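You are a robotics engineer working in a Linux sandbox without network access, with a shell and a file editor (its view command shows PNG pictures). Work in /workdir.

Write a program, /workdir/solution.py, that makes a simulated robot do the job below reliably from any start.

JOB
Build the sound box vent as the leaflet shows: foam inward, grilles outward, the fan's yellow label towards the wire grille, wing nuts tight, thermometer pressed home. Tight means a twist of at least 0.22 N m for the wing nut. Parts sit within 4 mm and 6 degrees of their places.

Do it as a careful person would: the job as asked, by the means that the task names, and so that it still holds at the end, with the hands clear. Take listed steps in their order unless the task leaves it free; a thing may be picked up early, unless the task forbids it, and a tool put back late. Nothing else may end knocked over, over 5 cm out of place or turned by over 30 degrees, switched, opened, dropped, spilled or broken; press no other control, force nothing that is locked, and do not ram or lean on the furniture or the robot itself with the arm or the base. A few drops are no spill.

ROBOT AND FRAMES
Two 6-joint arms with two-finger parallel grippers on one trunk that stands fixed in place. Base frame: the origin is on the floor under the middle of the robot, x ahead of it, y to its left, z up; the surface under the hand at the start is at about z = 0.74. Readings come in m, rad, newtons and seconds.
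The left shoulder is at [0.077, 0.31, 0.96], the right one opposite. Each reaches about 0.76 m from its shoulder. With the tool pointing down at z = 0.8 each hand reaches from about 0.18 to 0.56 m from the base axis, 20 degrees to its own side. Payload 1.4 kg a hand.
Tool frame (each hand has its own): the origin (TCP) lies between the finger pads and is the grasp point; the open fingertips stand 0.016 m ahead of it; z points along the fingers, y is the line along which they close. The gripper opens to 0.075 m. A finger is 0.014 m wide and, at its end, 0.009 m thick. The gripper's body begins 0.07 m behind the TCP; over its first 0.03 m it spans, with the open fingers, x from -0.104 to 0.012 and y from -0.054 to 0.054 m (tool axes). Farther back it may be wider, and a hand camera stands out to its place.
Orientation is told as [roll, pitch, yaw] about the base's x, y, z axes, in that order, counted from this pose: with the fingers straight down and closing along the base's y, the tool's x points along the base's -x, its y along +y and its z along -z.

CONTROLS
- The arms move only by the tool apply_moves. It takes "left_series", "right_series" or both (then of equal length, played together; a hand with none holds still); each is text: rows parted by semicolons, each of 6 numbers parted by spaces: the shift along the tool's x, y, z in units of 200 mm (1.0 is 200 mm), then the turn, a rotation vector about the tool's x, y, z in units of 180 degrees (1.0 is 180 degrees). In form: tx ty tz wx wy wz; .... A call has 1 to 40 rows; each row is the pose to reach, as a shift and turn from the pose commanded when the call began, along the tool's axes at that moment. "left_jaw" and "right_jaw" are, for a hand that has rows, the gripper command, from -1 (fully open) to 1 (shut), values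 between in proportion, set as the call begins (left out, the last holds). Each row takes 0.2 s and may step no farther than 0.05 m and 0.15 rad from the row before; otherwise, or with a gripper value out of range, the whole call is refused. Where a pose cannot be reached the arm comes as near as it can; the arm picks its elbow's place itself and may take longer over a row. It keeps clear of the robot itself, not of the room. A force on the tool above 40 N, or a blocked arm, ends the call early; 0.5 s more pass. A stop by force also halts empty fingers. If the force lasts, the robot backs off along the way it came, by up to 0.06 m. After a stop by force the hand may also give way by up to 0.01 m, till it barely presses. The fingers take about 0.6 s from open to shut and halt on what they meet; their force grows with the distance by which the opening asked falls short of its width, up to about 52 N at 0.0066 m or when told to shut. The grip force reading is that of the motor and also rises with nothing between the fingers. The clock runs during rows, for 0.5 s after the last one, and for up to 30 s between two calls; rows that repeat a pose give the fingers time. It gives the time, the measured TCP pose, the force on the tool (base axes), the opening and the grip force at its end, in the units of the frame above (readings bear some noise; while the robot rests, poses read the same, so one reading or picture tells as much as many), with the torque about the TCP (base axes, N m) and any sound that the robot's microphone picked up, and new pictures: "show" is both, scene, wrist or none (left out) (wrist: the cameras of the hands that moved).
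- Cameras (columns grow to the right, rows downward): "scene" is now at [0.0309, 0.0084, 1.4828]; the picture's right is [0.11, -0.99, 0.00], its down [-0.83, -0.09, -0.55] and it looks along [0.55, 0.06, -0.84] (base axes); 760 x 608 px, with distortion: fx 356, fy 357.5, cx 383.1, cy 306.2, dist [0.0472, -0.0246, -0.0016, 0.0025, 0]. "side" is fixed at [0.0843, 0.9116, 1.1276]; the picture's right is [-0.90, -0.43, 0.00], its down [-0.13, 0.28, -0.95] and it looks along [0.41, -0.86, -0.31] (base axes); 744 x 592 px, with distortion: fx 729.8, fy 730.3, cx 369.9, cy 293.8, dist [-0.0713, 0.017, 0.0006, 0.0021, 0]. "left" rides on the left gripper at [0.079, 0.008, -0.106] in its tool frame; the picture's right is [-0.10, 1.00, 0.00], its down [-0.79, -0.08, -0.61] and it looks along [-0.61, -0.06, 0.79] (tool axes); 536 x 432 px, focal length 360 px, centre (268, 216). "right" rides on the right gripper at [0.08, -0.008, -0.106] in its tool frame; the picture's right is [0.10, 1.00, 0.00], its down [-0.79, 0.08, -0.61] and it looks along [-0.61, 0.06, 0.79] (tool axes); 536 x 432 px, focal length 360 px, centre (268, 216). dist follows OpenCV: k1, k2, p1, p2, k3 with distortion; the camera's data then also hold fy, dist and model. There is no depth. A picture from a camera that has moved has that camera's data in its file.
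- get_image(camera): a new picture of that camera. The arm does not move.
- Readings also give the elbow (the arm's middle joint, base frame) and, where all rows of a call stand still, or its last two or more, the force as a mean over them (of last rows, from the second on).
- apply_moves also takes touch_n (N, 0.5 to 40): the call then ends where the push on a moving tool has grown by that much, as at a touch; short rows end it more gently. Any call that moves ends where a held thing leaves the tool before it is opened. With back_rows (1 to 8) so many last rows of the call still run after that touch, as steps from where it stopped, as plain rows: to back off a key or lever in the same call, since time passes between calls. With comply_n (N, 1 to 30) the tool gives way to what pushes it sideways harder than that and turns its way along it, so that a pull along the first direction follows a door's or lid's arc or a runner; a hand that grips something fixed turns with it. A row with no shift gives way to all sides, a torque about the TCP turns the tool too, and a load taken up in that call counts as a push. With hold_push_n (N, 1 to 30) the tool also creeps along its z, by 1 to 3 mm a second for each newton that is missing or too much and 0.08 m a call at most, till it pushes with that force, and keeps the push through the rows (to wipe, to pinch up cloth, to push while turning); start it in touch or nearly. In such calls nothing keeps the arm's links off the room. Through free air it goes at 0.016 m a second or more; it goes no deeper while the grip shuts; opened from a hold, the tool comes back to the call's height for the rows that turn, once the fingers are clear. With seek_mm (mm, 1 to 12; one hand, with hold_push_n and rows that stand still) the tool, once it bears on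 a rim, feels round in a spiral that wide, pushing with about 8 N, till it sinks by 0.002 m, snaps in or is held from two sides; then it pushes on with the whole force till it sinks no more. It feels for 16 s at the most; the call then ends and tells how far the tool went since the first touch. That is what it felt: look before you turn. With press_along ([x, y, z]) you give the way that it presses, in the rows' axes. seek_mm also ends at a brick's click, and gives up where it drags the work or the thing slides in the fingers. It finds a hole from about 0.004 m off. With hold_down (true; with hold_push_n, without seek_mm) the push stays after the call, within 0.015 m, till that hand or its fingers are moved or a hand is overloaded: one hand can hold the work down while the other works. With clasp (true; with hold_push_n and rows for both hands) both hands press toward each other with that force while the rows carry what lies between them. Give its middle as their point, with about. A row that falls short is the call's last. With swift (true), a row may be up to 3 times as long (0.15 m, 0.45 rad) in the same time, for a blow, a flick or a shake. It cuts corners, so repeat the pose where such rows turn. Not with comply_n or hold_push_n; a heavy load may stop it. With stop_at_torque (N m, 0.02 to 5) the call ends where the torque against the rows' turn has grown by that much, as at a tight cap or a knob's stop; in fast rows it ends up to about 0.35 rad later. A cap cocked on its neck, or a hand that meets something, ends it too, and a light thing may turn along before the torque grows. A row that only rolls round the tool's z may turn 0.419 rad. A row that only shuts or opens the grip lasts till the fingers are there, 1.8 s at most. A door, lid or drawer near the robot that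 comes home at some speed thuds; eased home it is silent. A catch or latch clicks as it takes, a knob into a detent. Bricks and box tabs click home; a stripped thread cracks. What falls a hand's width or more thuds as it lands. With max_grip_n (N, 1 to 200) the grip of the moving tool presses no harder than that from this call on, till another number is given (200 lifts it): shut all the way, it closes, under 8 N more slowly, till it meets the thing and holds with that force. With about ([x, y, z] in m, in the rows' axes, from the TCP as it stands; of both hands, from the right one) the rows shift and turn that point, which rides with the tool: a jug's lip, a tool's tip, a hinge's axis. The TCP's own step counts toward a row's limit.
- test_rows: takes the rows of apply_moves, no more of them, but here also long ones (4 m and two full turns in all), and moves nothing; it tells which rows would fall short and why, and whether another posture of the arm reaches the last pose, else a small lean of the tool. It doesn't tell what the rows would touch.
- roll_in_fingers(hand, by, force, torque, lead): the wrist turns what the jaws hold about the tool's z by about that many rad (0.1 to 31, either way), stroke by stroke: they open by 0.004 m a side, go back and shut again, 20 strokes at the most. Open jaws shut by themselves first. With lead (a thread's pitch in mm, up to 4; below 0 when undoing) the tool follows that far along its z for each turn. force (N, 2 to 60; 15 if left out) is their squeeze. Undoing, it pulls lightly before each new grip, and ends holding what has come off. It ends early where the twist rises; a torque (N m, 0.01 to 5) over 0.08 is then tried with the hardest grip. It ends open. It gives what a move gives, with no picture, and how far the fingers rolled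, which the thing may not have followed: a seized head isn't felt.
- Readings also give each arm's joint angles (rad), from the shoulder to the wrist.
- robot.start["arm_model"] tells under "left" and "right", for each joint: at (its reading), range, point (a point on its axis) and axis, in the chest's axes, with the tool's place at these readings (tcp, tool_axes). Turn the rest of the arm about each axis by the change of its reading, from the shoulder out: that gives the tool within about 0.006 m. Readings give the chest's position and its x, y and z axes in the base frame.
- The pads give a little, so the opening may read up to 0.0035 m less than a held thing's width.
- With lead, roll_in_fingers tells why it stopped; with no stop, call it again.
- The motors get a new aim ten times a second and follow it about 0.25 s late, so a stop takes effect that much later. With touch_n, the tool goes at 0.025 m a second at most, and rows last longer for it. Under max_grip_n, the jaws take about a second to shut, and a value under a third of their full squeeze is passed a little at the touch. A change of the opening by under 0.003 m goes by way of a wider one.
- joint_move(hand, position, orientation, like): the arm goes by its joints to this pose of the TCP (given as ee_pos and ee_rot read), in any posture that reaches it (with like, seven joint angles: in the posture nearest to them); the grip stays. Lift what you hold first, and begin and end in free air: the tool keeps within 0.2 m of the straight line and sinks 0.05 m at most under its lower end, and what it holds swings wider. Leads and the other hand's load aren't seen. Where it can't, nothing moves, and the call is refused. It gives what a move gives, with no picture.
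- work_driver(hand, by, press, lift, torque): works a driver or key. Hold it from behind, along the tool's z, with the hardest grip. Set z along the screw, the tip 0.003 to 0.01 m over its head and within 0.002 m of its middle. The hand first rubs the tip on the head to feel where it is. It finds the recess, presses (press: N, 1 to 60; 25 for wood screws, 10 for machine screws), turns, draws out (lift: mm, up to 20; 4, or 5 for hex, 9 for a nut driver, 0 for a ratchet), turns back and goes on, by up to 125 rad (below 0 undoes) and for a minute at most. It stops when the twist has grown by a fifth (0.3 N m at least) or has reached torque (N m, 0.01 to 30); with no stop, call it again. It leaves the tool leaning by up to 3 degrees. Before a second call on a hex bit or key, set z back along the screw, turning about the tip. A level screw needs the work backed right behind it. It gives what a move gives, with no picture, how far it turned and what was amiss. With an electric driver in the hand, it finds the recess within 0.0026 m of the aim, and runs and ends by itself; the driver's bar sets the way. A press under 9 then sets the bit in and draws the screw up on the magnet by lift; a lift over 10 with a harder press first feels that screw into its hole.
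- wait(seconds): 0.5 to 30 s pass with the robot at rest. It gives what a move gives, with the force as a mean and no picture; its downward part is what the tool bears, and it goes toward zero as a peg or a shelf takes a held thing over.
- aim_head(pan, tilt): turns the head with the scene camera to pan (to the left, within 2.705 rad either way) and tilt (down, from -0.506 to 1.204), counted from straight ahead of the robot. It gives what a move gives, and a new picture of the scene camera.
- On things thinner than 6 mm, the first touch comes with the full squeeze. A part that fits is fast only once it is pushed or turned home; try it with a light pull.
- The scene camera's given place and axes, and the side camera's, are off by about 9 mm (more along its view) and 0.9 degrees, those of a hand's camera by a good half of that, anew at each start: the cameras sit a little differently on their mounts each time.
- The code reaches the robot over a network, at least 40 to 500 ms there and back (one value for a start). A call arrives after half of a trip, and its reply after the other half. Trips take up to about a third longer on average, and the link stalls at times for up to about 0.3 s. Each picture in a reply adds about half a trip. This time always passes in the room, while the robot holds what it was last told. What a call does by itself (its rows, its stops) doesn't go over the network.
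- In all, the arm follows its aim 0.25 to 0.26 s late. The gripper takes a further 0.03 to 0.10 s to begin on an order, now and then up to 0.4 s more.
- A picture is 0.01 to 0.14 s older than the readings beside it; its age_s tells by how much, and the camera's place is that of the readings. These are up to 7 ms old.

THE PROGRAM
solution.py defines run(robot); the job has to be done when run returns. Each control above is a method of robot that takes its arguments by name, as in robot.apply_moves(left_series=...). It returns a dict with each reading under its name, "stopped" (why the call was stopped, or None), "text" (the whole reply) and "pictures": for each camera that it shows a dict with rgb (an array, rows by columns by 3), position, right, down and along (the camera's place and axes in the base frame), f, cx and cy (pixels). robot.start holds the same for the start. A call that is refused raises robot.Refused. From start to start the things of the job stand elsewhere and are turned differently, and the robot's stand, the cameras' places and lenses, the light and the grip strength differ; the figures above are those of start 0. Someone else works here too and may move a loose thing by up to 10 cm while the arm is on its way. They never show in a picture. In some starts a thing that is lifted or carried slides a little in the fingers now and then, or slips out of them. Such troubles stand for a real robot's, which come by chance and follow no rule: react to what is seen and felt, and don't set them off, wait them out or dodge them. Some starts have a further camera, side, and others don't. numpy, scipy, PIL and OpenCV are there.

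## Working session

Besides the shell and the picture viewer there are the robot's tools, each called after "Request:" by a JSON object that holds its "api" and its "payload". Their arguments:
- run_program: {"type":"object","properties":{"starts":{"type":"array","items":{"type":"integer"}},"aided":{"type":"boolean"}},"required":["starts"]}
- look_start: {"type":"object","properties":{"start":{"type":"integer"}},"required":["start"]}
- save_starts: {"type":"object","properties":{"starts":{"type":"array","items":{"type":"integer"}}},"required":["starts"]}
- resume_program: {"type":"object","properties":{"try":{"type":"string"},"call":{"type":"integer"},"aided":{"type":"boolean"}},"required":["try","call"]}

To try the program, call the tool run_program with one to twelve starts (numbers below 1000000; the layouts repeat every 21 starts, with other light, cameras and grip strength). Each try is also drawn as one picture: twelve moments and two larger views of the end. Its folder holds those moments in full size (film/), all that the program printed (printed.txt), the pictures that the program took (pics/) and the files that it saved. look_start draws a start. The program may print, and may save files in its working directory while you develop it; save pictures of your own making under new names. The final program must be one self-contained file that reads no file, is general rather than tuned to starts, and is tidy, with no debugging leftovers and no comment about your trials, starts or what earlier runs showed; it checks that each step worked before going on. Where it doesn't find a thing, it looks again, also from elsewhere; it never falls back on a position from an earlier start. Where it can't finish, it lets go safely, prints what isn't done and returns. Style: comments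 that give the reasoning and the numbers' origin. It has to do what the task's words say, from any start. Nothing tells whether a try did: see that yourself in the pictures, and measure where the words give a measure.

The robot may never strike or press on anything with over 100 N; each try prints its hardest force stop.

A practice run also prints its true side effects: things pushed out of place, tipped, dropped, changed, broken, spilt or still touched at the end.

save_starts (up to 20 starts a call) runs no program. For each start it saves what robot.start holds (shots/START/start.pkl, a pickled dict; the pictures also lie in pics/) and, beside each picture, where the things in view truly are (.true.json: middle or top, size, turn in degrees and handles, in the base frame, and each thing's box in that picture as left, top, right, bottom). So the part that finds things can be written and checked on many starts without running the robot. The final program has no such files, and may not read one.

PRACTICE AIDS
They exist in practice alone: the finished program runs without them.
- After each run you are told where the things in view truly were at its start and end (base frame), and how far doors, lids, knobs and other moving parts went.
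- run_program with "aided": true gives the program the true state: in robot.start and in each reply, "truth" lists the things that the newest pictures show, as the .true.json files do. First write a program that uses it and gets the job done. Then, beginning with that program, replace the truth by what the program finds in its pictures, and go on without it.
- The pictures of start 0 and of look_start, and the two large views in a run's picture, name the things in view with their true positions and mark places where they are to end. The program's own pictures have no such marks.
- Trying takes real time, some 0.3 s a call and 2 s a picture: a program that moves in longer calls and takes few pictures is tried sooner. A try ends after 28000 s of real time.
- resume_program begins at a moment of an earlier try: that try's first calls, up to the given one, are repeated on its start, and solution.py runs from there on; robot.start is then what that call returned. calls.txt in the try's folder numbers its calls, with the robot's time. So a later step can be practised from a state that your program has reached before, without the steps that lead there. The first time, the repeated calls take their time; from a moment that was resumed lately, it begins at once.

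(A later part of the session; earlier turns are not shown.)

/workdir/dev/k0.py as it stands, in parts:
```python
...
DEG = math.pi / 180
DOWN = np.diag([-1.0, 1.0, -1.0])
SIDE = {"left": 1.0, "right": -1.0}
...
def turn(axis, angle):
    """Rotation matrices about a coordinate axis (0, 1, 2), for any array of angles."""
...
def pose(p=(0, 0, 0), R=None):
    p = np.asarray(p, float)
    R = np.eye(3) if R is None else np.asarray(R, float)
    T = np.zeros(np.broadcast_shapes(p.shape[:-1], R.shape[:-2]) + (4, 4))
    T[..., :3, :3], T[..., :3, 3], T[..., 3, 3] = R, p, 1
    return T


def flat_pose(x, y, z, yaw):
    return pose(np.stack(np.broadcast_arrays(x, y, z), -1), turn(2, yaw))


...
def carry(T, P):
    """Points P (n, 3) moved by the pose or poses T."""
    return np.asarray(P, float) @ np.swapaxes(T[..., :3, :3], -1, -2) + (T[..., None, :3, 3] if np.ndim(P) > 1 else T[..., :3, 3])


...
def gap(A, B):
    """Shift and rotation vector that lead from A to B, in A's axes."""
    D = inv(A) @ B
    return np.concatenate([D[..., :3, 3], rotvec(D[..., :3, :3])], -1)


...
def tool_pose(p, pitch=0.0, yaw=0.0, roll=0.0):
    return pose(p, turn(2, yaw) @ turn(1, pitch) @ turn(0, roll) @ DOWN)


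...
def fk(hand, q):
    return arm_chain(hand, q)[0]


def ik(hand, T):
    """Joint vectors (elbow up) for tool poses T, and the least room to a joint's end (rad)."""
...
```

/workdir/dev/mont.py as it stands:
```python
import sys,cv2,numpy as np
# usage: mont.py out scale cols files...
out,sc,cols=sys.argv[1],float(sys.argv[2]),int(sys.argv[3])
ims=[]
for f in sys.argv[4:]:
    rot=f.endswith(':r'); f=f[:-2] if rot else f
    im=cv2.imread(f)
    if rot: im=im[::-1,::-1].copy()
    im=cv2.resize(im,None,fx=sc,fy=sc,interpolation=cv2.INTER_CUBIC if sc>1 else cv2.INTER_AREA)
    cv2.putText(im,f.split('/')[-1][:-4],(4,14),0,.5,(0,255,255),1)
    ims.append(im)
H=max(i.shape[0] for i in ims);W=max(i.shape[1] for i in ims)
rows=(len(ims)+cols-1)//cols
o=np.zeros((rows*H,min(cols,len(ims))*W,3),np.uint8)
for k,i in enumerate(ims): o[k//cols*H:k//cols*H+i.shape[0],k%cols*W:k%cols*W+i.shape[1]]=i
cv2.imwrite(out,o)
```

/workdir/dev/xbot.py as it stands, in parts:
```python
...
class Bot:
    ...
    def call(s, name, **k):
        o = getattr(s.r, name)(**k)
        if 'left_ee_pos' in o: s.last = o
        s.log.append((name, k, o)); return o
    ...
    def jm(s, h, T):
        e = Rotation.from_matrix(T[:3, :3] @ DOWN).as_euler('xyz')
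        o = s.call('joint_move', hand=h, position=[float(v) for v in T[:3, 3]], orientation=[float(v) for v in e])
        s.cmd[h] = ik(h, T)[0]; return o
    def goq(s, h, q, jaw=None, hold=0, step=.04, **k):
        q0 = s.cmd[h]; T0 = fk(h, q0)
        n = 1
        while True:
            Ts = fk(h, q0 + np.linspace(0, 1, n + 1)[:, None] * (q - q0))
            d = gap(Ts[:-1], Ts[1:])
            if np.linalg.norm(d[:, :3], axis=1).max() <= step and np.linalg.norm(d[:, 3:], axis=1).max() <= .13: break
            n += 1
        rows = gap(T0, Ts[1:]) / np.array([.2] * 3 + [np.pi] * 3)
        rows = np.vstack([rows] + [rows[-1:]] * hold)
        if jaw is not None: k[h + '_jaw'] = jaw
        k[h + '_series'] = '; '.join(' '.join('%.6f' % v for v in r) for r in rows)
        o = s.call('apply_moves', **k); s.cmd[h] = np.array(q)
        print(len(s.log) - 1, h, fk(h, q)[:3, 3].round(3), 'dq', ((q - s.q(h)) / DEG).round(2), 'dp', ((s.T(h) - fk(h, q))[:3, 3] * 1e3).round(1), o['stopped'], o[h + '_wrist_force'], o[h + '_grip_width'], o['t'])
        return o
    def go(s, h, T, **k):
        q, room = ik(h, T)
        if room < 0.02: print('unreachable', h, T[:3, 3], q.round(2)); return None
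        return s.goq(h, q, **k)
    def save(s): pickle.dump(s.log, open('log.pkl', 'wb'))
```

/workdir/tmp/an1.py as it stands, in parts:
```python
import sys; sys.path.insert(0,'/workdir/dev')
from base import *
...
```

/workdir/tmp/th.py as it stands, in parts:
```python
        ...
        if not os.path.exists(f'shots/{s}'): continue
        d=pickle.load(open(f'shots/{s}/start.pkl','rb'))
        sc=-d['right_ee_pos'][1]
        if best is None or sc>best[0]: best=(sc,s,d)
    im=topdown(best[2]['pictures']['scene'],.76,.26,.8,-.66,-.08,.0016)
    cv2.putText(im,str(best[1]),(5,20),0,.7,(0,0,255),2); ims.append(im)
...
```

Request:
{"api": "run_program", "payload": {"starts": [3,13], "aided": true}}

```text
start 3: the program ran to its end; ended at 153 s after 55 calls; force stops 0; side effects: none; picture: runs/006_start3/film.png
truly, at the start (base frame, m): vent floor middle [0.385, 0.1, 0.807], turned -90.0 degrees; side wall middle [0.479, 0.474, 0.797], turned 0.0 degrees; side wall middle [0.479, 0.419, 0.797], turned 0.0 degrees; foam baffle middle [0.374, 0.359, 0.797], turned 0.0 degrees; foam baffle middle [0.479, 0.359, 0.797], turned 0.0 degrees; foam baffle middle [0.371, 0.603, 0.788], turned 18.0 degrees; louvre panel middle [0.361, 0.3, 0.797], turned 0.0 degrees; wire grille panel middle [0.597, 0.3, 0.797], turned 0.0 degrees; blue dust filter middle [0.479, 0.302, 0.797], turned 0.0 degrees; cooling fan middle [0.439, -0.204, 0.818], turned -77.0 degrees; vent lid middle [0.59, 0.1, 0.755], turned -90.0 degrees; rubber buffer middle [0.321, -0.121, 0.782], turned -90.0 degrees; rubber buffer middle [0.32, -0.176, 0.782], turned -90.0 degrees; rubber buffer middle [0.32, -0.231, 0.782], turned -90.0 degrees; rubber buffer middle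 [0.32, -0.286, 0.782], turned -90.0 degrees; wing nut middle [0.381, -0.121, 0.787], turned 0.0 degrees
truly, at the end (base frame, m): vent floor middle [0.385, 0.1, 0.807], turned -90.0 degrees; side wall middle [0.479, 0.474, 0.797], turned 0.0 degrees; side wall middle [0.479, 0.419, 0.797], turned 0.0 degrees; foam baffle middle [0.374, 0.359, 0.797], turned 0.0 degrees; foam baffle middle [0.479, 0.359, 0.797], turned 0.0 degrees; foam baffle middle [0.371, 0.603, 0.788], turned 18.0 degrees; louvre panel middle [0.361, 0.3, 0.797], turned 0.0 degrees; wire grille panel middle [0.597, 0.3, 0.797], turned 0.0 degrees; blue dust filter middle [0.479, 0.302, 0.797], turned 0.0 degrees; cooling fan middle [0.439, -0.204, 0.818], turned -77.0 degrees; vent lid middle [0.59, 0.1, 0.755], turned -90.0 degrees; rubber buffer middle [0.321, -0.121, 0.782], turned -90.0 degrees; rubber buffer middle [0.32, -0.176, 0.782], turned -90.0 degrees; rubber buffer middle [0.32, -0.231, 0.782], turned -90.0 degrees; rubber buffer middle [0.32, -0.286, 0.782], turned -90.0 degrees; wing nut middle [0.381, -0.121, 0.787], turned 0.0 degrees
ight [0.315 0.008 0.98 ] dq [-0.09 -1.31  0.98 -1.1  -1.02 -0.62] dp [-2.4  2.  -5. ] None [2.0, 3.2, 1.0] 0.075 87.3
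37 right [0.353 0.008 0.995] dq [-0.17  0.74 -0.66  0.79  0.75  0.92] dp [ 0.4 -0.1  2.9] None [-3.4, -3.8, -1.8] 0.075 88.7
38 right [ 0.377 -0.122  0.95 ] dq [-0.08 -1.43  0.89 -0.68  1.18  0.58] dp [ 1.5 -2.2 -5.4] None [3.1, 1.5, 0.6] 0.075 91.1
39 right [0.323 0.023 0.924] dq [-0.06  1.06 -1.1  -0.35 -1.   -1.25] dp [-5.8 -3.   2.8] None [-2.0, -3.1, -0.8] 0.075 93.6
40 right [0.29  0.004 1.001] dq [-0.23 -1.09  0.64  0.63  0.73 -1.08] dp [ 4.3  2.7 -4.6] None [2.6, 1.3, 1.0] 0.075 95.6
41 right [ 0.343 -0.031  0.962] dq [ 0.45 -1.21  0.94 -1.05 -0.95  0.75] dp [-0.2 -0.2 -4.6] None [2.0, 1.9, 0.7] 0.075 100.1
42 right [0.388 0.01  0.93 ] dq [-0.22  0.88 -1.42  1.28  0.6   0.17] dp [-0.1 -0.1  0.6] None [-2.6, -2.4, -1.5] 0.075 101.8
43 right [ 0.419 -0.07   0.939] dq [-0.01  0.38 -0.68  0.62  1.2   0.71] dp [ 1.1 -3.  -0.8] None [-2.9, -1.2, -0.7] 0.075 103.8
44 right [0.291 0.138 0.946] dq [ 0.08  1.44 -1.29 -0.47 -0.73 -1.26] dp [-5.1 -5.7  4.5] None [-1.2, -3.8, -1.7] 0.075 108.7
45 right [ 0.344 -0.018  0.945] dq [-0.25 -1.34  0.82 -0.8   0.84  1.16] dp [-0.4 -0.3 -5.5] None [3.1, 2.2, 0.5] 0.075 113.1
46 right [ 0.405 -0.084  0.94 ] dq [ 0.25  1.34 -1.64  1.4   1.02  0.88] dp [ 1.3 -4.2  1.4] None [-3.1, -1.1, -0.9] 0.075 114.8
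47 right [ 0.387 -0.042  0.93 ] dq [ 0.12 -1.37  0.97 -0.99 -0.53  1.01] dp [-1.1  0.3 -5.5] None [3.6, 1.4, 1.3] 0.075 117.3
48 right [0.331 0.067 1.018] dq [ 0.37  1.13 -1.1   0.85 -0.62 -1.11] dp [-0.5 -2.   4.1] None [-3.0, -2.5, -1.6] 0.075 123.0
49 right [0.317 0.028 0.933] dq [ 0.23 -1.29  0.43 -0.47 -0.78  1.06] dp [-1.6 -0.  -7.8] None [2.6, 2.0, 1.4] 0.075 127.8
50 right [0.323 0.014 0.934] dq [-0.16 -1.54  0.78 -0.8   0.86 -1.21] dp [ 0.4 -1.7 -8.4] None [2.5, 2.9, 0.5] 0.075 131.8
51 right [ 0.283 -0.072  0.957] dq [ 0.47 -0.86  0.62 -0.01 -1.03  0.8 ] dp [ 1.   2.6 -1.6] None [1.8, 2.2, 0.4] 0.075 135.5
52 right [0.363 0.063 0.943] dq [-0.27  1.16 -1.12  0.88  0.91 -1.01] dp [-1.  -1.2  2.6] None [-2.8, -2.4, -0.8] 0.075 139.8
53 right [ 0.321 -0.005  0.936] dq [ 0.34 -1.46  0.68 -0.64 -0.98  0.82] dp [-1.1 -0.  -7.5] None [2.2, 3.5, 0.9] 0.075 144.4
54 right [0.321 0.068 0.945] dq [-0.21 -1.18  0.41 -0.48  0.68 -1.15] dp [-0.8 -1.1 -8. ] None [2.8, 3.1, 1.0] 0.075 149.3
55 right [ 0.27 -0.45  1.  ] dq [-0.06 -0.67  0.59  0.77  0.79  2.38] dp [ 3.9 -3.3  0. ] None [1.3, -2.0, 0.1] 0.075 153.3

start 13: the program ran to its end; ended at 157 s after 55 calls; force stops 0; side effects: none; picture: runs/006_start13/film.png
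truly, at the start (base frame, m): vent floor middle [0.374, -0.063, 0.807], turned -83.0 degrees; side wall middle [0.448, 0.345, 0.797], turned 0.0 degrees; side wall middle [0.448, 0.29, 0.797], turned 0.0 degrees; foam baffle middle [0.343, 0.229, 0.797], turned 0.0 degrees; foam baffle middle [0.448, 0.23, 0.797], turned 0.0 degrees; foam baffle middle [0.373, 0.434, 0.788], turned -8.0 degrees; louvre panel middle [0.331, 0.171, 0.797], turned 0.0 degrees; wire grille panel middle [0.567, 0.173, 0.797], turned 0.0 degrees; blue dust filter middle [0.449, 0.173, 0.797], turned 0.0 degrees; cooling fan middle [0.548, -0.375, 0.818], turned -6.0 degrees; vent lid middle [0.587, -0.055, 0.755], turned -92.0 degrees; rubber buffer middle [0.408, -0.318, 0.782], turned -96.0 degrees; rubber buffer middle [0.403, -0.373, 0.782], turned -96.0 degrees; rubber buffer middle [0.397, -0.428, 0.782], turned -96.0 degrees; rubber buffer middle [0.392, -0.482, 0.782], turned -96.0 degrees; wing nut middle [0.468, -0.324, 0.787], turned -6.0 degrees
truly, at the end (base frame, m): vent floor middle [0.374, -0.063, 0.807], turned -83.0 degrees; side wall middle [0.448, 0.345, 0.797], turned 0.0 degrees; side wall middle [0.448, 0.29, 0.797], turned 0.0 degrees; foam baffle middle [0.343, 0.229, 0.797], turned 0.0 degrees; foam baffle middle [0.448, 0.23, 0.797], turned 0.0 degrees; foam baffle middle [0.373, 0.434, 0.788], turned -8.0 degrees; louvre panel middle [0.331, 0.171, 0.797], turned 0.0 degrees; wire grille panel middle [0.567, 0.173, 0.797], turned 0.0 degrees; blue dust filter middle [0.449, 0.173, 0.797], turned 0.0 degrees; cooling fan middle [0.548, -0.375, 0.818], turned -6.0 degrees; vent lid middle [0.587, -0.055, 0.755], turned -92.0 degrees; rubber buffer middle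 [0.408, -0.318, 0.782], turned -96.0 degrees; rubber buffer middle [0.403, -0.373, 0.782], turned -96.0 degrees; rubber buffer middle [0.397, -0.428, 0.782], turned -96.0 degrees; rubber buffer middle [0.392, -0.482, 0.782], turned -96.0 degrees; wing nut middle [0.468, -0.324, 0.787], turned -6.0 degrees
 0.78  0.81] dp [-2.4 -7.4  2.2] None [-1.3, -2.6, -1.1] 0.0751 93.1
37 right [ 0.338 -0.158  0.985] dq [ 0.04  1.02 -0.99  0.58  0.48 -1.02] dp [-0.2 -2.8  1.3] None [-2.4, -2.5, -1.0] 0.0751 95.5
38 right [ 0.327 -0.072  0.939] dq [ 0.01  1.12 -1.08 -0.12 -1.06 -0.89] dp [-4.6 -2.1  2. ] None [-1.4, -3.3, -0.5] 0.0751 97.4
39 right [ 0.394 -0.247  0.94 ] dq [ 0.07 -1.63  0.97  0.41  1.18  1.29] dp [ 4.7 -3.3 -6.3] None [3.8, 0.3, 0.9] 0.0751 99.8
40 right [ 0.376 -0.205  0.93 ] dq [ 0.15 -0.7   0.55 -0.92 -0.44  0.96] dp [-2.  -0.1 -1.8] None [1.9, 0.2, 0.3] 0.0751 102.3
41 right [ 0.33  -0.019  0.933] dq [ 0.3   1.27 -1.52  0.96 -0.46 -1.08] dp [-2.2 -2.6  1.4] None [-2.4, -1.7, -1.1] 0.0751 108.3
42 right [ 0.32  -0.096  1.018] dq [ 0.11 -0.78  0.83  0.43  0.7   0.73] dp [ 6.7  0.3 -0.9] None [2.3, 1.2, 1.0] 0.0751 110.1
43 right [ 0.306 -0.135  0.933] dq [ 0.17 -0.86  0.77 -0.85 -0.59  1.11] dp [-1.4  0.8 -1.5] None [1.7, 1.1, 0.7] 0.0751 115.0
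44 right [ 0.399 -0.163  0.964] dq [-0.2   1.17 -1.43  1.05  0.82  1.61] dp [-2.2 -1.9  1. ] None [-2.7, -0.8, -1.9] 0.0751 116.8
45 right [0.28  0.042 0.992] dq [ 0.28  1.16 -1.26  0.9  -0.71 -1.33] dp [-1.5 -1.7  2.4] None [-2.0, -1.9, -1.5] 0.0751 121.9
46 right [ 0.312 -0.149  0.934] dq [ 0.17 -0.71  0.37 -0.78  1.27  1.2 ] dp [ 0.4 -3.4 -3.1] None [1.9, 0.5, 0.6] 0.0751 124.2
47 right [ 0.356 -0.141  0.968] dq [ 0.39  0.83 -0.74  0.54 -0.79  0.75] dp [-1.4 -0.2  1.5] None [-2.5, -0.8, -1.3] 0.0751 127.8
48 right [ 0.272 -0.235  0.957] dq [-0.43 -0.54  1.1  -1.43 -0.44  0.96] dp [-2.8  2.8  2.5] None [0.6, 0.1, 1.0] 0.0751 129.7
49 right [ 0.352 -0.1    0.943] dq [ 0.29  0.68 -0.76  0.4   0.8  -1.17] dp [-0.6 -4.7 -0.6] None [-2.0, -1.3, -0.6] 0.0751 133.9
50 right [ 0.31  -0.168  0.936] dq [ 0.11 -0.87  0.73 -0.59 -0.57  1.3 ] dp [-0.9  1.6 -1.5] None [2.1, 1.2, -0.1] 0.0751 138.6
51 right [ 0.352 -0.036  0.923] dq [-0.33  0.9  -1.19  0.69  0.54 -0.88] dp [-3.6 -1.2 -0.4] None [-2.8, -2.5, -0.4] 0.0751 144.1
52 right [ 0.31  -0.095  0.945] dq [-0.41 -0.97  1.03 -0.79 -0.34  1.12] dp [0.1 3.8 0.2] None [0.9, 1.1, 0.7] 0.0751 145.7
53 right [ 0.354 -0.234  0.966] dq [-0.21 -0.9   0.66  0.5   0.46  0.96] dp [ 4.3  0.6 -0.5] None [1.3, -0.5, 1.1] 0.0751 151.2
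54 right [ 0.345 -0.096  0.942] dq [ 0.08  1.15 -1.36  0.78 -0.57 -1.06] dp [-2.1 -0.9  0.8] None [-2.6, -2.0, -0.3] 0.0751 153.9
55 right [ 0.27 -0.45  1.  ] dq [-0.24 -0.68  0.84  0.42  0.68  1.02] dp [ 4.1 -3.1  1. ] None [1.6, -1.9, 0.9] 0.0751 157.2
```

```bash
cd /workdir; R=runs/006_start13/pics; python3 dev/mont.py tmp/a.png .75 5 $(for f in $(ls $R/*_left.png | sed -n '2,11p') $(ls $R/*_right.png | sed -n '2,11p'); do echo $f:r; done)
```

```text
(no output)
```

View /workdir/tmp/a.png

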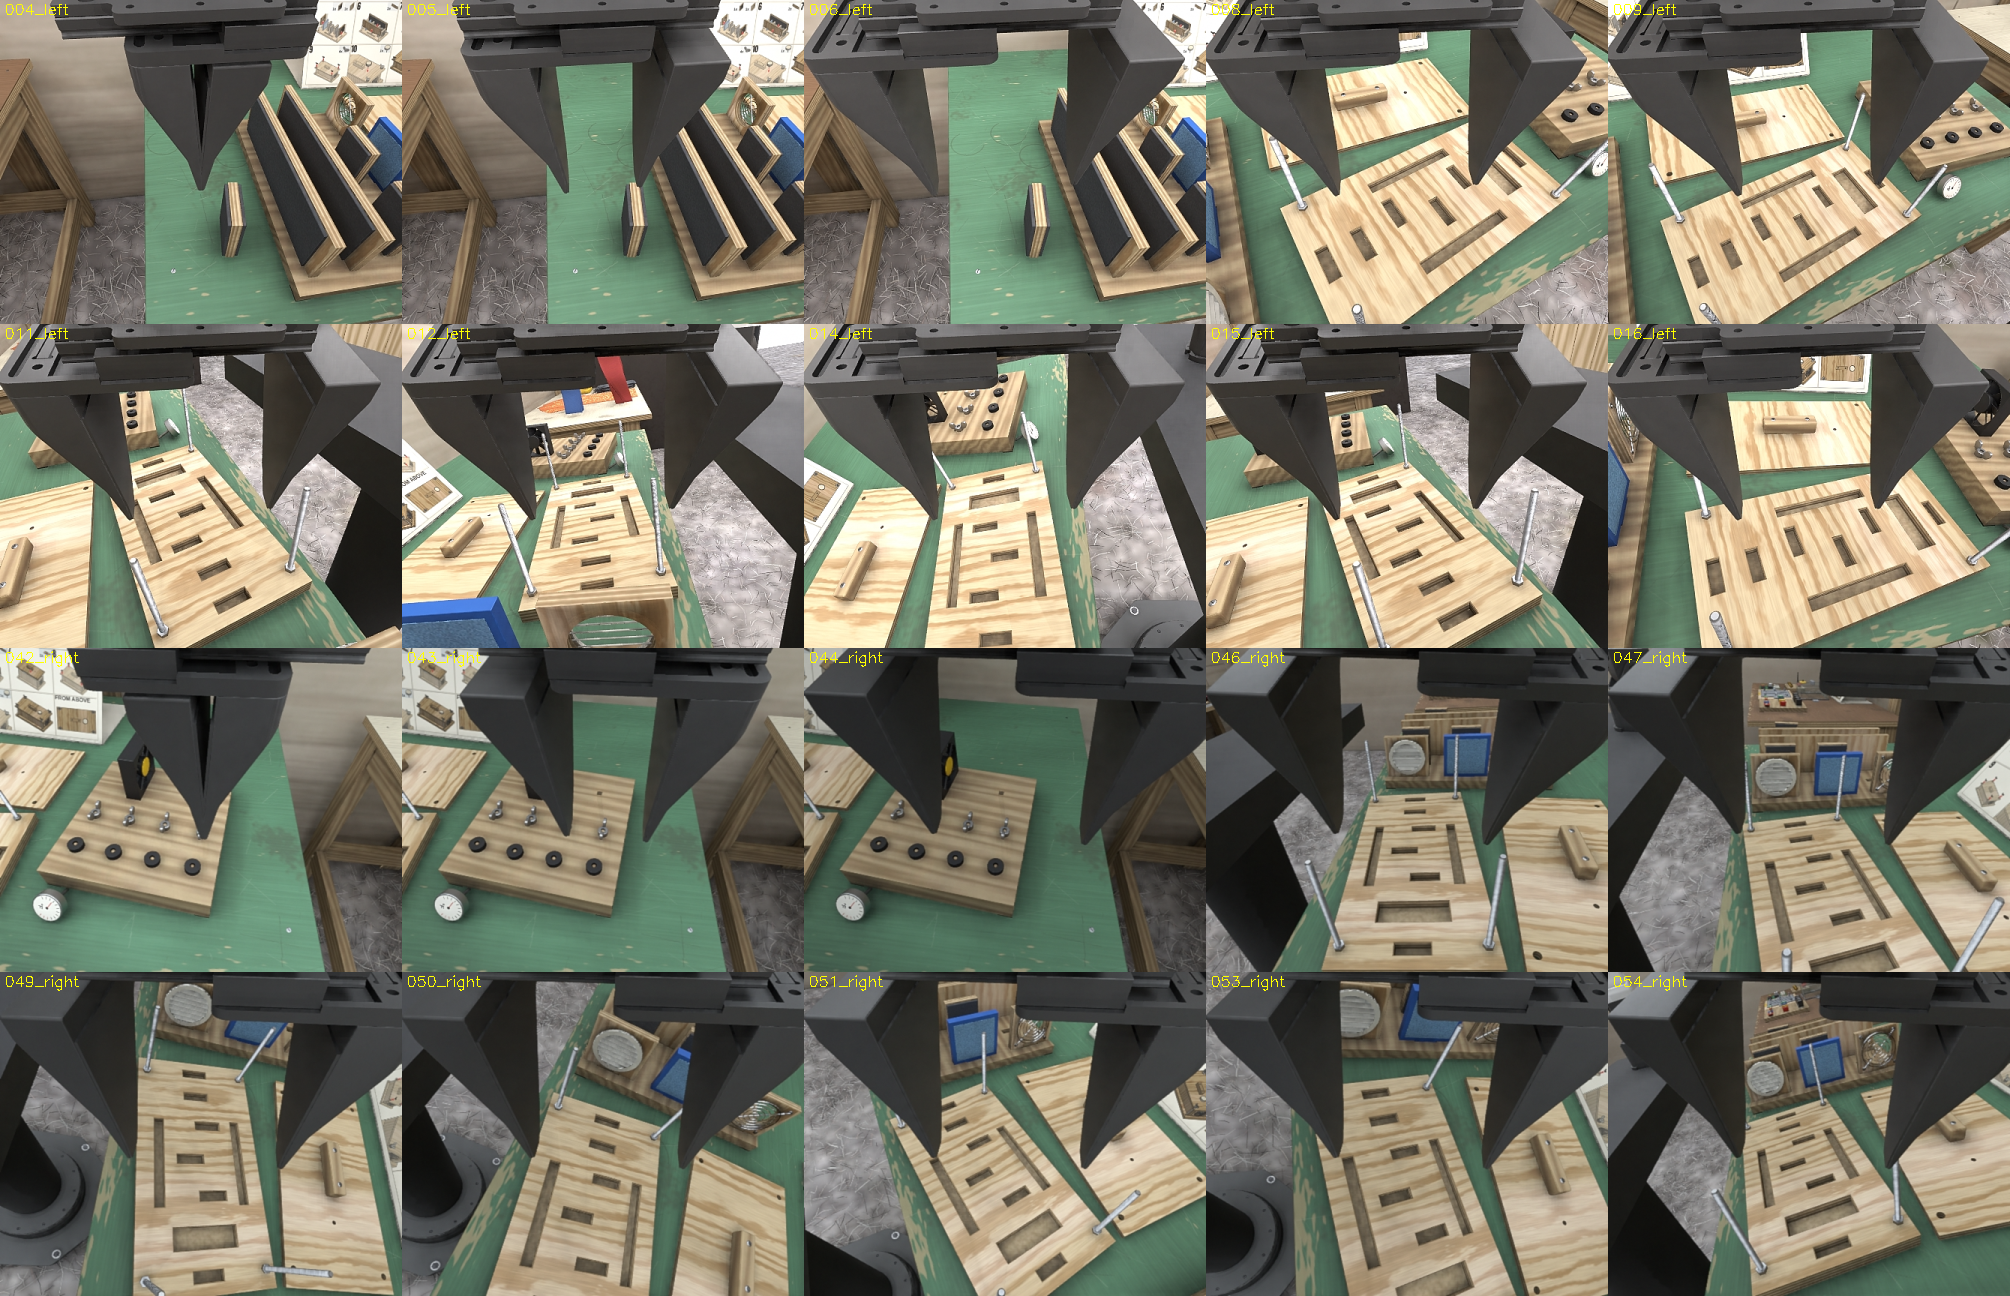

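```bash
cd /workdir; cat > tmp/rect.py <<'E'
import sys; sys.path.insert(0,'/workdir/dev')
from k0 import *
import pickle
# mean rectified floor / lid from scene pictures, registered by ECC
import json
def rect(c,T,z,xr,yr,res):
    xs=np.arange(-xr,xr+1e-9,res); ys=np.arange(yr,-yr-1e-9,-res)
    X,Y=np.meshgrid(xs,ys); P=carry(T,np.stack([X,Y,np.full_like(X,z)],-1).reshape(-1,3))-c['position']
    R=np.array([c['right'],c['down'],c['along']]); Q=P@R.T
    K=np.array([[c['f'],0,c['cx']],[0,c.get('fy',c['f']),c['cy']],[0,0,1]])
    uv=cv2.projectPoints(Q,np.zeros(3),np.zeros(3),K,c.get('dist',np.zeros(5)))[0].reshape(X.shape+(2,)).astype(np.float32)
    return cv2.remap(c['rgb'][...,::-1].copy(),uv[...,0],uv[...,1],cv2.INTER_CUBIC)
outs=[]
for name,z in (('vent floor',.758),('vent lid',.749),('vent lid',.771)):
    ims=[]
    for s in (1,4,6,7,8,9,10,12,13,16,18,22,25,27,28,31,33):
        d=pickle.load(open(f'shots/{s}/start.pkl','rb'))
        t=[t for t in json.load(open(f'shots/{s}/pics/000_scene.true.json'))['things'] if t['name']==name][0]
        im=rect(d['pictures']['scene'],flat_pose(*t['centre'][:2],0,t['yaw']*DEG),z,.2,.12,.0005).astype(np.float32)
        g=im[...,2]/im[...,2].mean()
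        if ims:
            W=np.eye(2,3,dtype=np.float32)
            for sg in (12,4):
                _,W=cv2.findTransformECC(cv2.GaussianBlur(g0,(0,0),sg),cv2.GaussianBlur(g,(0,0),sg),W,cv2.MOTION_AFFINE,(3,50,1e-4),None,1)
            im=cv2.warpAffine(im,W,im.shape[1::-1],flags=cv2.WARP_INVERSE_MAP|cv2.INTER_LINEAR,borderMode=cv2.BORDER_REPLICATE)
        else: g0=g
        ims.append(im)
    m=np.mean(ims,0).astype(np.uint8)
    for x in range(0,801,40): cv2.line(m,(x,0),(x,8),(255,255,255)); cv2.putText(m,str((x-400)//2),(x-12,20),0,.35,(255,255,255))
    outs.append(m)
cv2.imwrite('tmp/a.png',np.hstack(outs[:2]))
E
python3 tmp/rect.py
```

```text
(no output)
```

View /workdir/tmp/a.png

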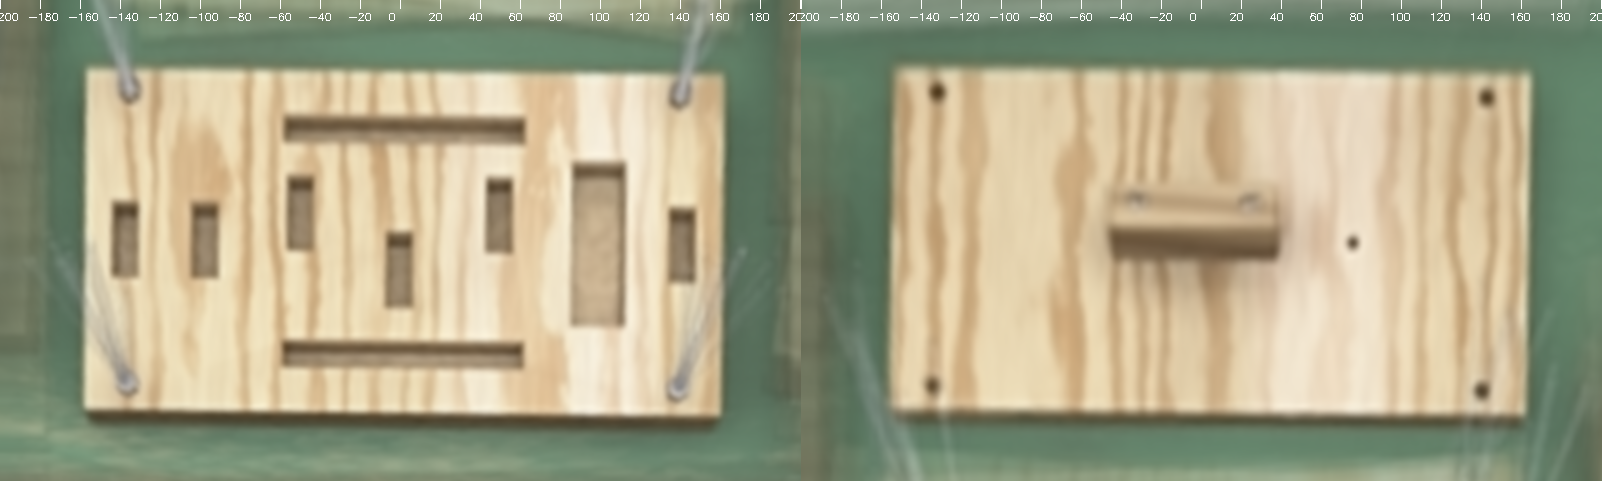

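```bash
cd /workdir; cat > dev/truth.py <<'E'
import json
def layout(l):
    th=json.load(open(f'/workdir/shots/{l}/pics/000_scene.true.json'))['things']; d={}
    for t in th: d.setdefault(t['name'],[]).append(t)
    return d
E
cat > tmp/reach.py <<'E'
import sys; sys.path.insert(0,'/workdir/dev')
from k0 import *
from truth import layout
def P(t,z=None): return flat_pose(t['centre'][0],t['centre'][1],t['centre'][2] if z is None else z,t['yaw']*DEG)
body=np.array([[x,y,z] for x,y,z in [(-.104,.054,-.07),(-.104,-.054,-.07),(.012,.054,-.07),(.012,-.054,-.07),(.105,.025,-.09),(.105,-.025,-.09)]])
a=np.arange(-60,61,2.5)*DEG; 
for l in range(21):
    d=layout(l); L=P(d['vent lid'][0],.749); F=P(d['vent floor'][0],.758)
    out=f"{l:2d} lid {L[0,3]:.3f},{L[1,3]:.3f} floor {F[0,3]:.3f}"
    for drag in (0,1):
        if drag: L[0,3]=F[0,3]+.178
        for h in SIDE:
            t,inc,ya,fl,s=[g.ravel() for g in np.meshgrid(np.arange(-70,71,5)*DEG,a,np.array([-12,0,12])*DEG,[0,np.pi],[-.035,0,.02],indexing='ij')]
            R=turn(2,ya)@turn(0,inc)@turn(2,fl)@turn(1,t)@DOWN
            T=L@pose(np.stack([s,0*s,0*s+.02],-1),R)
            q,room=ik(h,T); ok=(room>.02)&(carry(T,body)[...,2].min(-1)>.755)
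            r=[]
            for m in (ok&(ya==0),ok):
                r.append('%3.0f'%(np.abs(inc[m]).min()/DEG) if m.any() else '  -')
            out+=f" | {h[0]} {r[0]} {r[1]}"
        out+=' ||'
    # panels: tilt range at the slot, walls
    t=np.arange(-70,41,5)*DEG
    def rng(h,T0,ss=(0,)):
        best=[]
        for s in ss:
            T=T0@pose([s,0,.085],turn(1,t)@DOWN); ok=ik(h,T)[1]>.03
            if ok.any(): best.append((np.abs(t[ok]).min(),t[ok][np.abs(t[ok]).argmin()]))
        return '%3.0f'%(min(best)[1]/DEG) if best else '  -'
    F0=F@flat_pose(0,0,0,0) if abs(d['vent floor'][0]['yaw']+90)<45 else F@flat_pose(0,0,0,np.pi)
    for nm,x in (('lou',-.139),('gri',.139)):
        out+=f' {nm} '+rng('left',F0@flat_pose(x,0,0,np.pi/2),(-.02,))+rng('right',F0@flat_pose(x,0,0,np.pi/2),(-.02,))
    out+=' wallN '+rng('left',F0@flat_pose(0,-.056,0,0),(-.04,0,.04))+' wallF '+rng('left',F0@flat_pose(0,.056,0,np.pi),(-.04,0,.04,.08))+rng('right',F0@flat_pose(0,.056,0,np.pi),(-.04,0,.04))
    print(out)
E
python3 tmp/reach.py
```

```text
 0 lid 0.605,-0.003 floor 0.369 | l   5   0 | r   7   0 || | l   0   0 | r   0   0 || lou   0-15 gri -20  0 wallN   0 wallF   0  0
 1 lid 0.640,0.050 floor 0.434 | l  15   2 | r  22  20 || | l   5   0 | r  12   7 || lou   0-45 gri -15  0 wallN   0 wallF   0-20
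 2 lid 0.585,-0.098 floor 0.385 | l  12   5 | r   0   0 || | l   5   0 | r   0   0 || lou   0  0 gri -65  0 wallN   0 wallF   -  0
 3 lid 0.590,0.100 floor 0.385 | l   0   0 | r  18   7 || | l   0   0 | r   5   0 || lou   0-65 gri   0  0 wallN   0 wallF   0-15
 4 lid 0.671,0.107 floor 0.471 | l  20  12 | r  48  48 || | l  15   5 | r  38  35 || lou   0-70 gri -15 -5 wallN   0 wallF   0-50
 5 lid 0.661,0.007 floor 0.433 | l  20  15 | r  28  20 || | l   5   0 | r  12   5 || lou   0-25 gri -40  0 wallN   0 wallF   5 -5
 6 lid 0.707,0.044 floor 0.461 | l  35  30 | r  48  48 || | l  18   7 | r  20  18 || lou   0-45 gri -25  0 wallN   0 wallF   0-25
 7 lid 0.698,-0.047 floor 0.495 | l  40  40 | r  35  30 || | l  30  28 | r  28  20 || lou   0-35 gri -50  0 wallN   0 wallF  10-25
 8 lid 0.699,-0.058 floor 0.484 | l  45  45 | r  28  25 || | l  32  28 | r  18   7 || lou   0-30 gri -50  0 wallN   0 wallF   5-20
 9 lid 0.590,-0.050 floor 0.377 | l   5   0 | r   0   0 || | l   0   0 | r   0   0 || lou   0  0 gri   -  0 wallN   0 wallF   -  0
10 lid 0.660,0.121 floor 0.408 | l  18  10 | r  45  45 || | l   0   0 | r  20  15 || lou   0  - gri   0  0 wallN   0 wallF   0-20
11 lid 0.636,0.105 floor 0.443 | l  10   0 | r  32  30 || | l   5   0 | r  28  25 || lou   0-60 gri -15  0 wallN   0 wallF   0-20
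12 lid 0.691,-0.003 floor 0.456 | l  30  28 | r  35  30 || | l  12   5 | r  18  12 || lou   0-25 gri -45  0 wallN   0 wallF   0-10
13 lid 0.587,-0.055 floor 0.374 | l   7   0 | r   0   0 || | l   0   0 | r   0   0 || lou   0  0 gri -60  0 wallN   0 wallF   -  0
14 lid 0.624,-0.060 floor 0.354 | l  18  15 | r  10   0 || | l   0   0 | r   0   0 || lou   0  0 gri -50  0 wallN   0 wallF   -  0
15 lid 0.590,0.000 floor 0.376 | l   0   0 | r   0   0 || | l   0   0 | r   0   0 || lou   0-10 gri -25  0 wallN   0 wallF   5  0
16 lid 0.640,0.050 floor 0.435 | l  15   2 | r  22  20 || | l   5   0 | r  12   7 || lou   0-50 gri -15  0 wallN   0 wallF   0-20
17 lid 0.590,0.000 floor 0.373 | l   0   0 | r   0   0 || | l   0   0 | r   0   0 || lou   0-15 gri -15  0 wallN   0 wallF   0  0
18 lid 0.707,-0.105 floor 0.480 | l   -   - | r  30  25 || | l  38  35 | r  18   7 || lou   0-10 gri   -  0 wallN -10 wallF   - -5
19 lid 0.705,0.120 floor 0.461 | l  30  25 | r   -   - || | l  12   5 | r  35  35 || lou   0-65 gri -15  0 wallN   0 wallF   0-40
20 lid 0.692,-0.080 floor 0.475 | l  45  45 | r  28  20 || | l  30  28 | r  18   7 || lou   0-20 gri -65  0 wallN  -5 wallF  15  0
```

```bash
cd /workdir; sed -i "s|        print(len(s.log) - 1, h,|        say(len(s.log) - 1, h,|; s|print('unreachable'|say('unreachable'|" dev/xbot.py; cat >> dev/xbot.py <<'E'
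    def line(s, h, T, n=None, **k):
        T0 = fk(h, s.cmd[h]); d = gap(T0, T)
        n = n or int(max(1, np.ceil(np.linalg.norm(d[:3]) / .02), np.ceil(np.linalg.norm(d[3:]) / .1)))
        rows = np.linspace(0, 1, n + 1)[1:, None] * d / np.array([.2] * 3 + [np.pi] * 3)
        rows = np.vstack([rows] + [rows[-1:]] * k.pop('hold', 0))
        if 'jaw' in k: k[h + '_jaw'] = k.pop('jaw')
        k[h + '_series'] = '; '.join(' '.join('%.6f' % v for v in r) for r in rows)
        o = s.call('apply_moves', **k); s.cmd[h] = q = ik(h, T)[0]
        say(len(s.log) - 1, h, T[:3, 3].round(4), 'dq', ((q - s.q(h)) / DEG).round(2), 'dp', ((s.T(h) - T)[:3, 3] * 1e3).round(1), o['stopped'], o[h + '_wrist_force'], o[h + '_wrist_torque'], o[h + '_grip_width'], o[h + '_grasp_force'], o['t'], o.get('sound', ''))
        return o
    def truth(s, name, o=None): return [t for t in (o or s.last)['truth'] if t['name'] == name]
def say(*a):
    with open('out.txt', 'a') as f: print(*a, file=f)
def opening(w): return 1 - 2 * w / .075
E
cat > dev/e4.py <<'E'
def run(robot):
    b = Bot(robot)
    tr = lambda n, i=0: b.truth(n, robot.start)[i]
    for h in SIDE: b.jm(h, tool_pose([.27, .45 * SIDE[h], 1.0], -.2))
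    # thermometer close-ups
    for p, pi, ya in [([.53, -.41, .84], -5, 0), ([.52, -.41, .80], -30, 0), ([.53, -.41, .84], -5, -70)]:
        b.go('right', tool_pose([p[0], p[1], .93], pi * DEG, ya * DEG))
        b.go('right', tool_pose(p, pi * DEG, ya * DEG), hold=1, show='wrist')
    b.go('right', tool_pose([.4, -.3, 1.0], -.3))
    # the right camera looks at the left hand
    look = tool_pose([.40, -.06, 1.0], -50 * DEG, 80 * DEG)
    b.go('right', look)
    for ya, jaw in ((0, -1), (0, 1), (-90, -1), (-90, 1), (60, -1)):
        b.go('left', tool_pose([.42, .16, .98], 0, ya * DEG), jaw=jaw, hold=3)
        b.call('get_image', camera='right')
    def show(name, i, dx=0):
        c = tr(name, i)['centre']; ya = tr(name, i)['yaw'] * DEG
        G = lambda z: tool_pose([c[0] + dx, c[1], z], -15 * DEG, ya)
        b.go('left', G(.95), jaw=opening(.045))
        b.line('left', G(.88), show='wrist', hold=1)
        b.line('left', G(.835), show='wrist', hold=1)
        b.line('left', G(.835), jaw=1, hold=3, show='wrist')
        b.line('left', G(.97), hold=1, show='wrist')
        for ya2 in (0, -60):
            b.go('left', tool_pose([.42, .18, 1.03], -15 * DEG, ya2 * DEG), hold=1, show='wrist')
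            say([t for t in b.call('get_image', camera='right')['truth'] if t['name'] == name])
        b.go('left', G(.97))
        b.line('left', G(.84), hold=1, show='wrist')
        b.line('left', G(.83), hold=1)
        b.line('left', G(.83), jaw=opening(.045), hold=3)
        b.line('left', G(.95), show='wrist')
    show('foam baffle', 0); show('louvre panel', 0); show('blue dust filter', 0); show('side wall', 1)
    b.save()
E
cat dev/k0.py dev/xbot.py dev/e4.py > solution.py
```

```text
(no output)
```

Request:
{"api": "run_program", "payload": {"starts": [4], "aided": true}}

```text
start 4: the program ran to its end; ended at 133 s after 68 calls; force stops 1, the hardest at 40 N; side effects: sv floor is still touched; sv floor does not stay where it was left; picture: runs/007_start4/film.png
truly, at the start (base frame, m): vent floor middle [0.471, 0.109, 0.807], turned -86.0 degrees; side wall middle [0.57, 0.496, 0.797], turned 1.0 degrees; side wall middle [0.572, 0.441, 0.797], turned 1.0 degrees; foam baffle middle [0.468, 0.379, 0.797], turned 1.0 degrees; foam baffle middle [0.572, 0.603, 0.788], turned 20.0 degrees; foam baffle middle [0.678, 0.383, 0.797], turned 1.0 degrees; louvre panel middle [0.456, 0.32, 0.797], turned 1.0 degrees; wire grille panel middle [0.692, 0.325, 0.797], turned 1.0 degrees; blue dust filter middle [0.574, 0.324, 0.797], turned 1.0 degrees; cooling fan middle [0.592, -0.201, 0.818], turned -151.0 degrees; vent lid middle [0.671, 0.107, 0.755], turned -89.0 degrees; rubber buffer middle [0.46, -0.113, 0.782], turned -96.0 degrees; rubber buffer middle [0.454, -0.168, 0.782], turned -96.0 degrees; rubber buffer middle [0.448, -0.222, 0.782], turned -96.0 degrees; rubber buffer middle [0.443, -0.277, 0.782], turned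 -96.0 degrees; wing nut middle [0.519, -0.119, 0.787], turned -6.0 degrees
truly, at the end (base frame, m): vent floor middle [0.589, 0.16, 0.849], turned -65.0 degrees; side wall middle [0.567, 0.519, 0.797], turned 2.0 degrees; side wall middle [0.568, 0.472, 0.797], turned 2.0 degrees; foam baffle middle [0.464, 0.428, 0.797], turned 0.0 degrees; foam baffle middle [0.572, 0.603, 0.788], turned 20.0 degrees; foam baffle middle [0.675, 0.407, 0.797], turned 1.0 degrees; louvre panel middle [0.53, 0.31, 0.786], turned 7.0 degrees; wire grille panel middle [0.69, 0.359, 0.799], turned 2.0 degrees; blue dust filter middle [0.669, 0.313, 0.776], turned 2.0 degrees; cooling fan middle [0.592, -0.201, 0.818], turned -151.0 degrees; vent lid middle [0.711, 0.116, 0.755], turned -86.0 degrees; rubber buffer middle [0.46, -0.113, 0.782], turned -96.0 degrees; rubber buffer middle [0.454, -0.168, 0.782], turned -96.0 degrees; rubber buffer middle [0.448, -0.222, 0.782], turned -96.0 degrees; rubber buffer middle [0.443, -0.277, 0.782], turned -96.0 degrees; wing nut middle [0.519, -0.119, 0.787], turned -6.0 degrees
```

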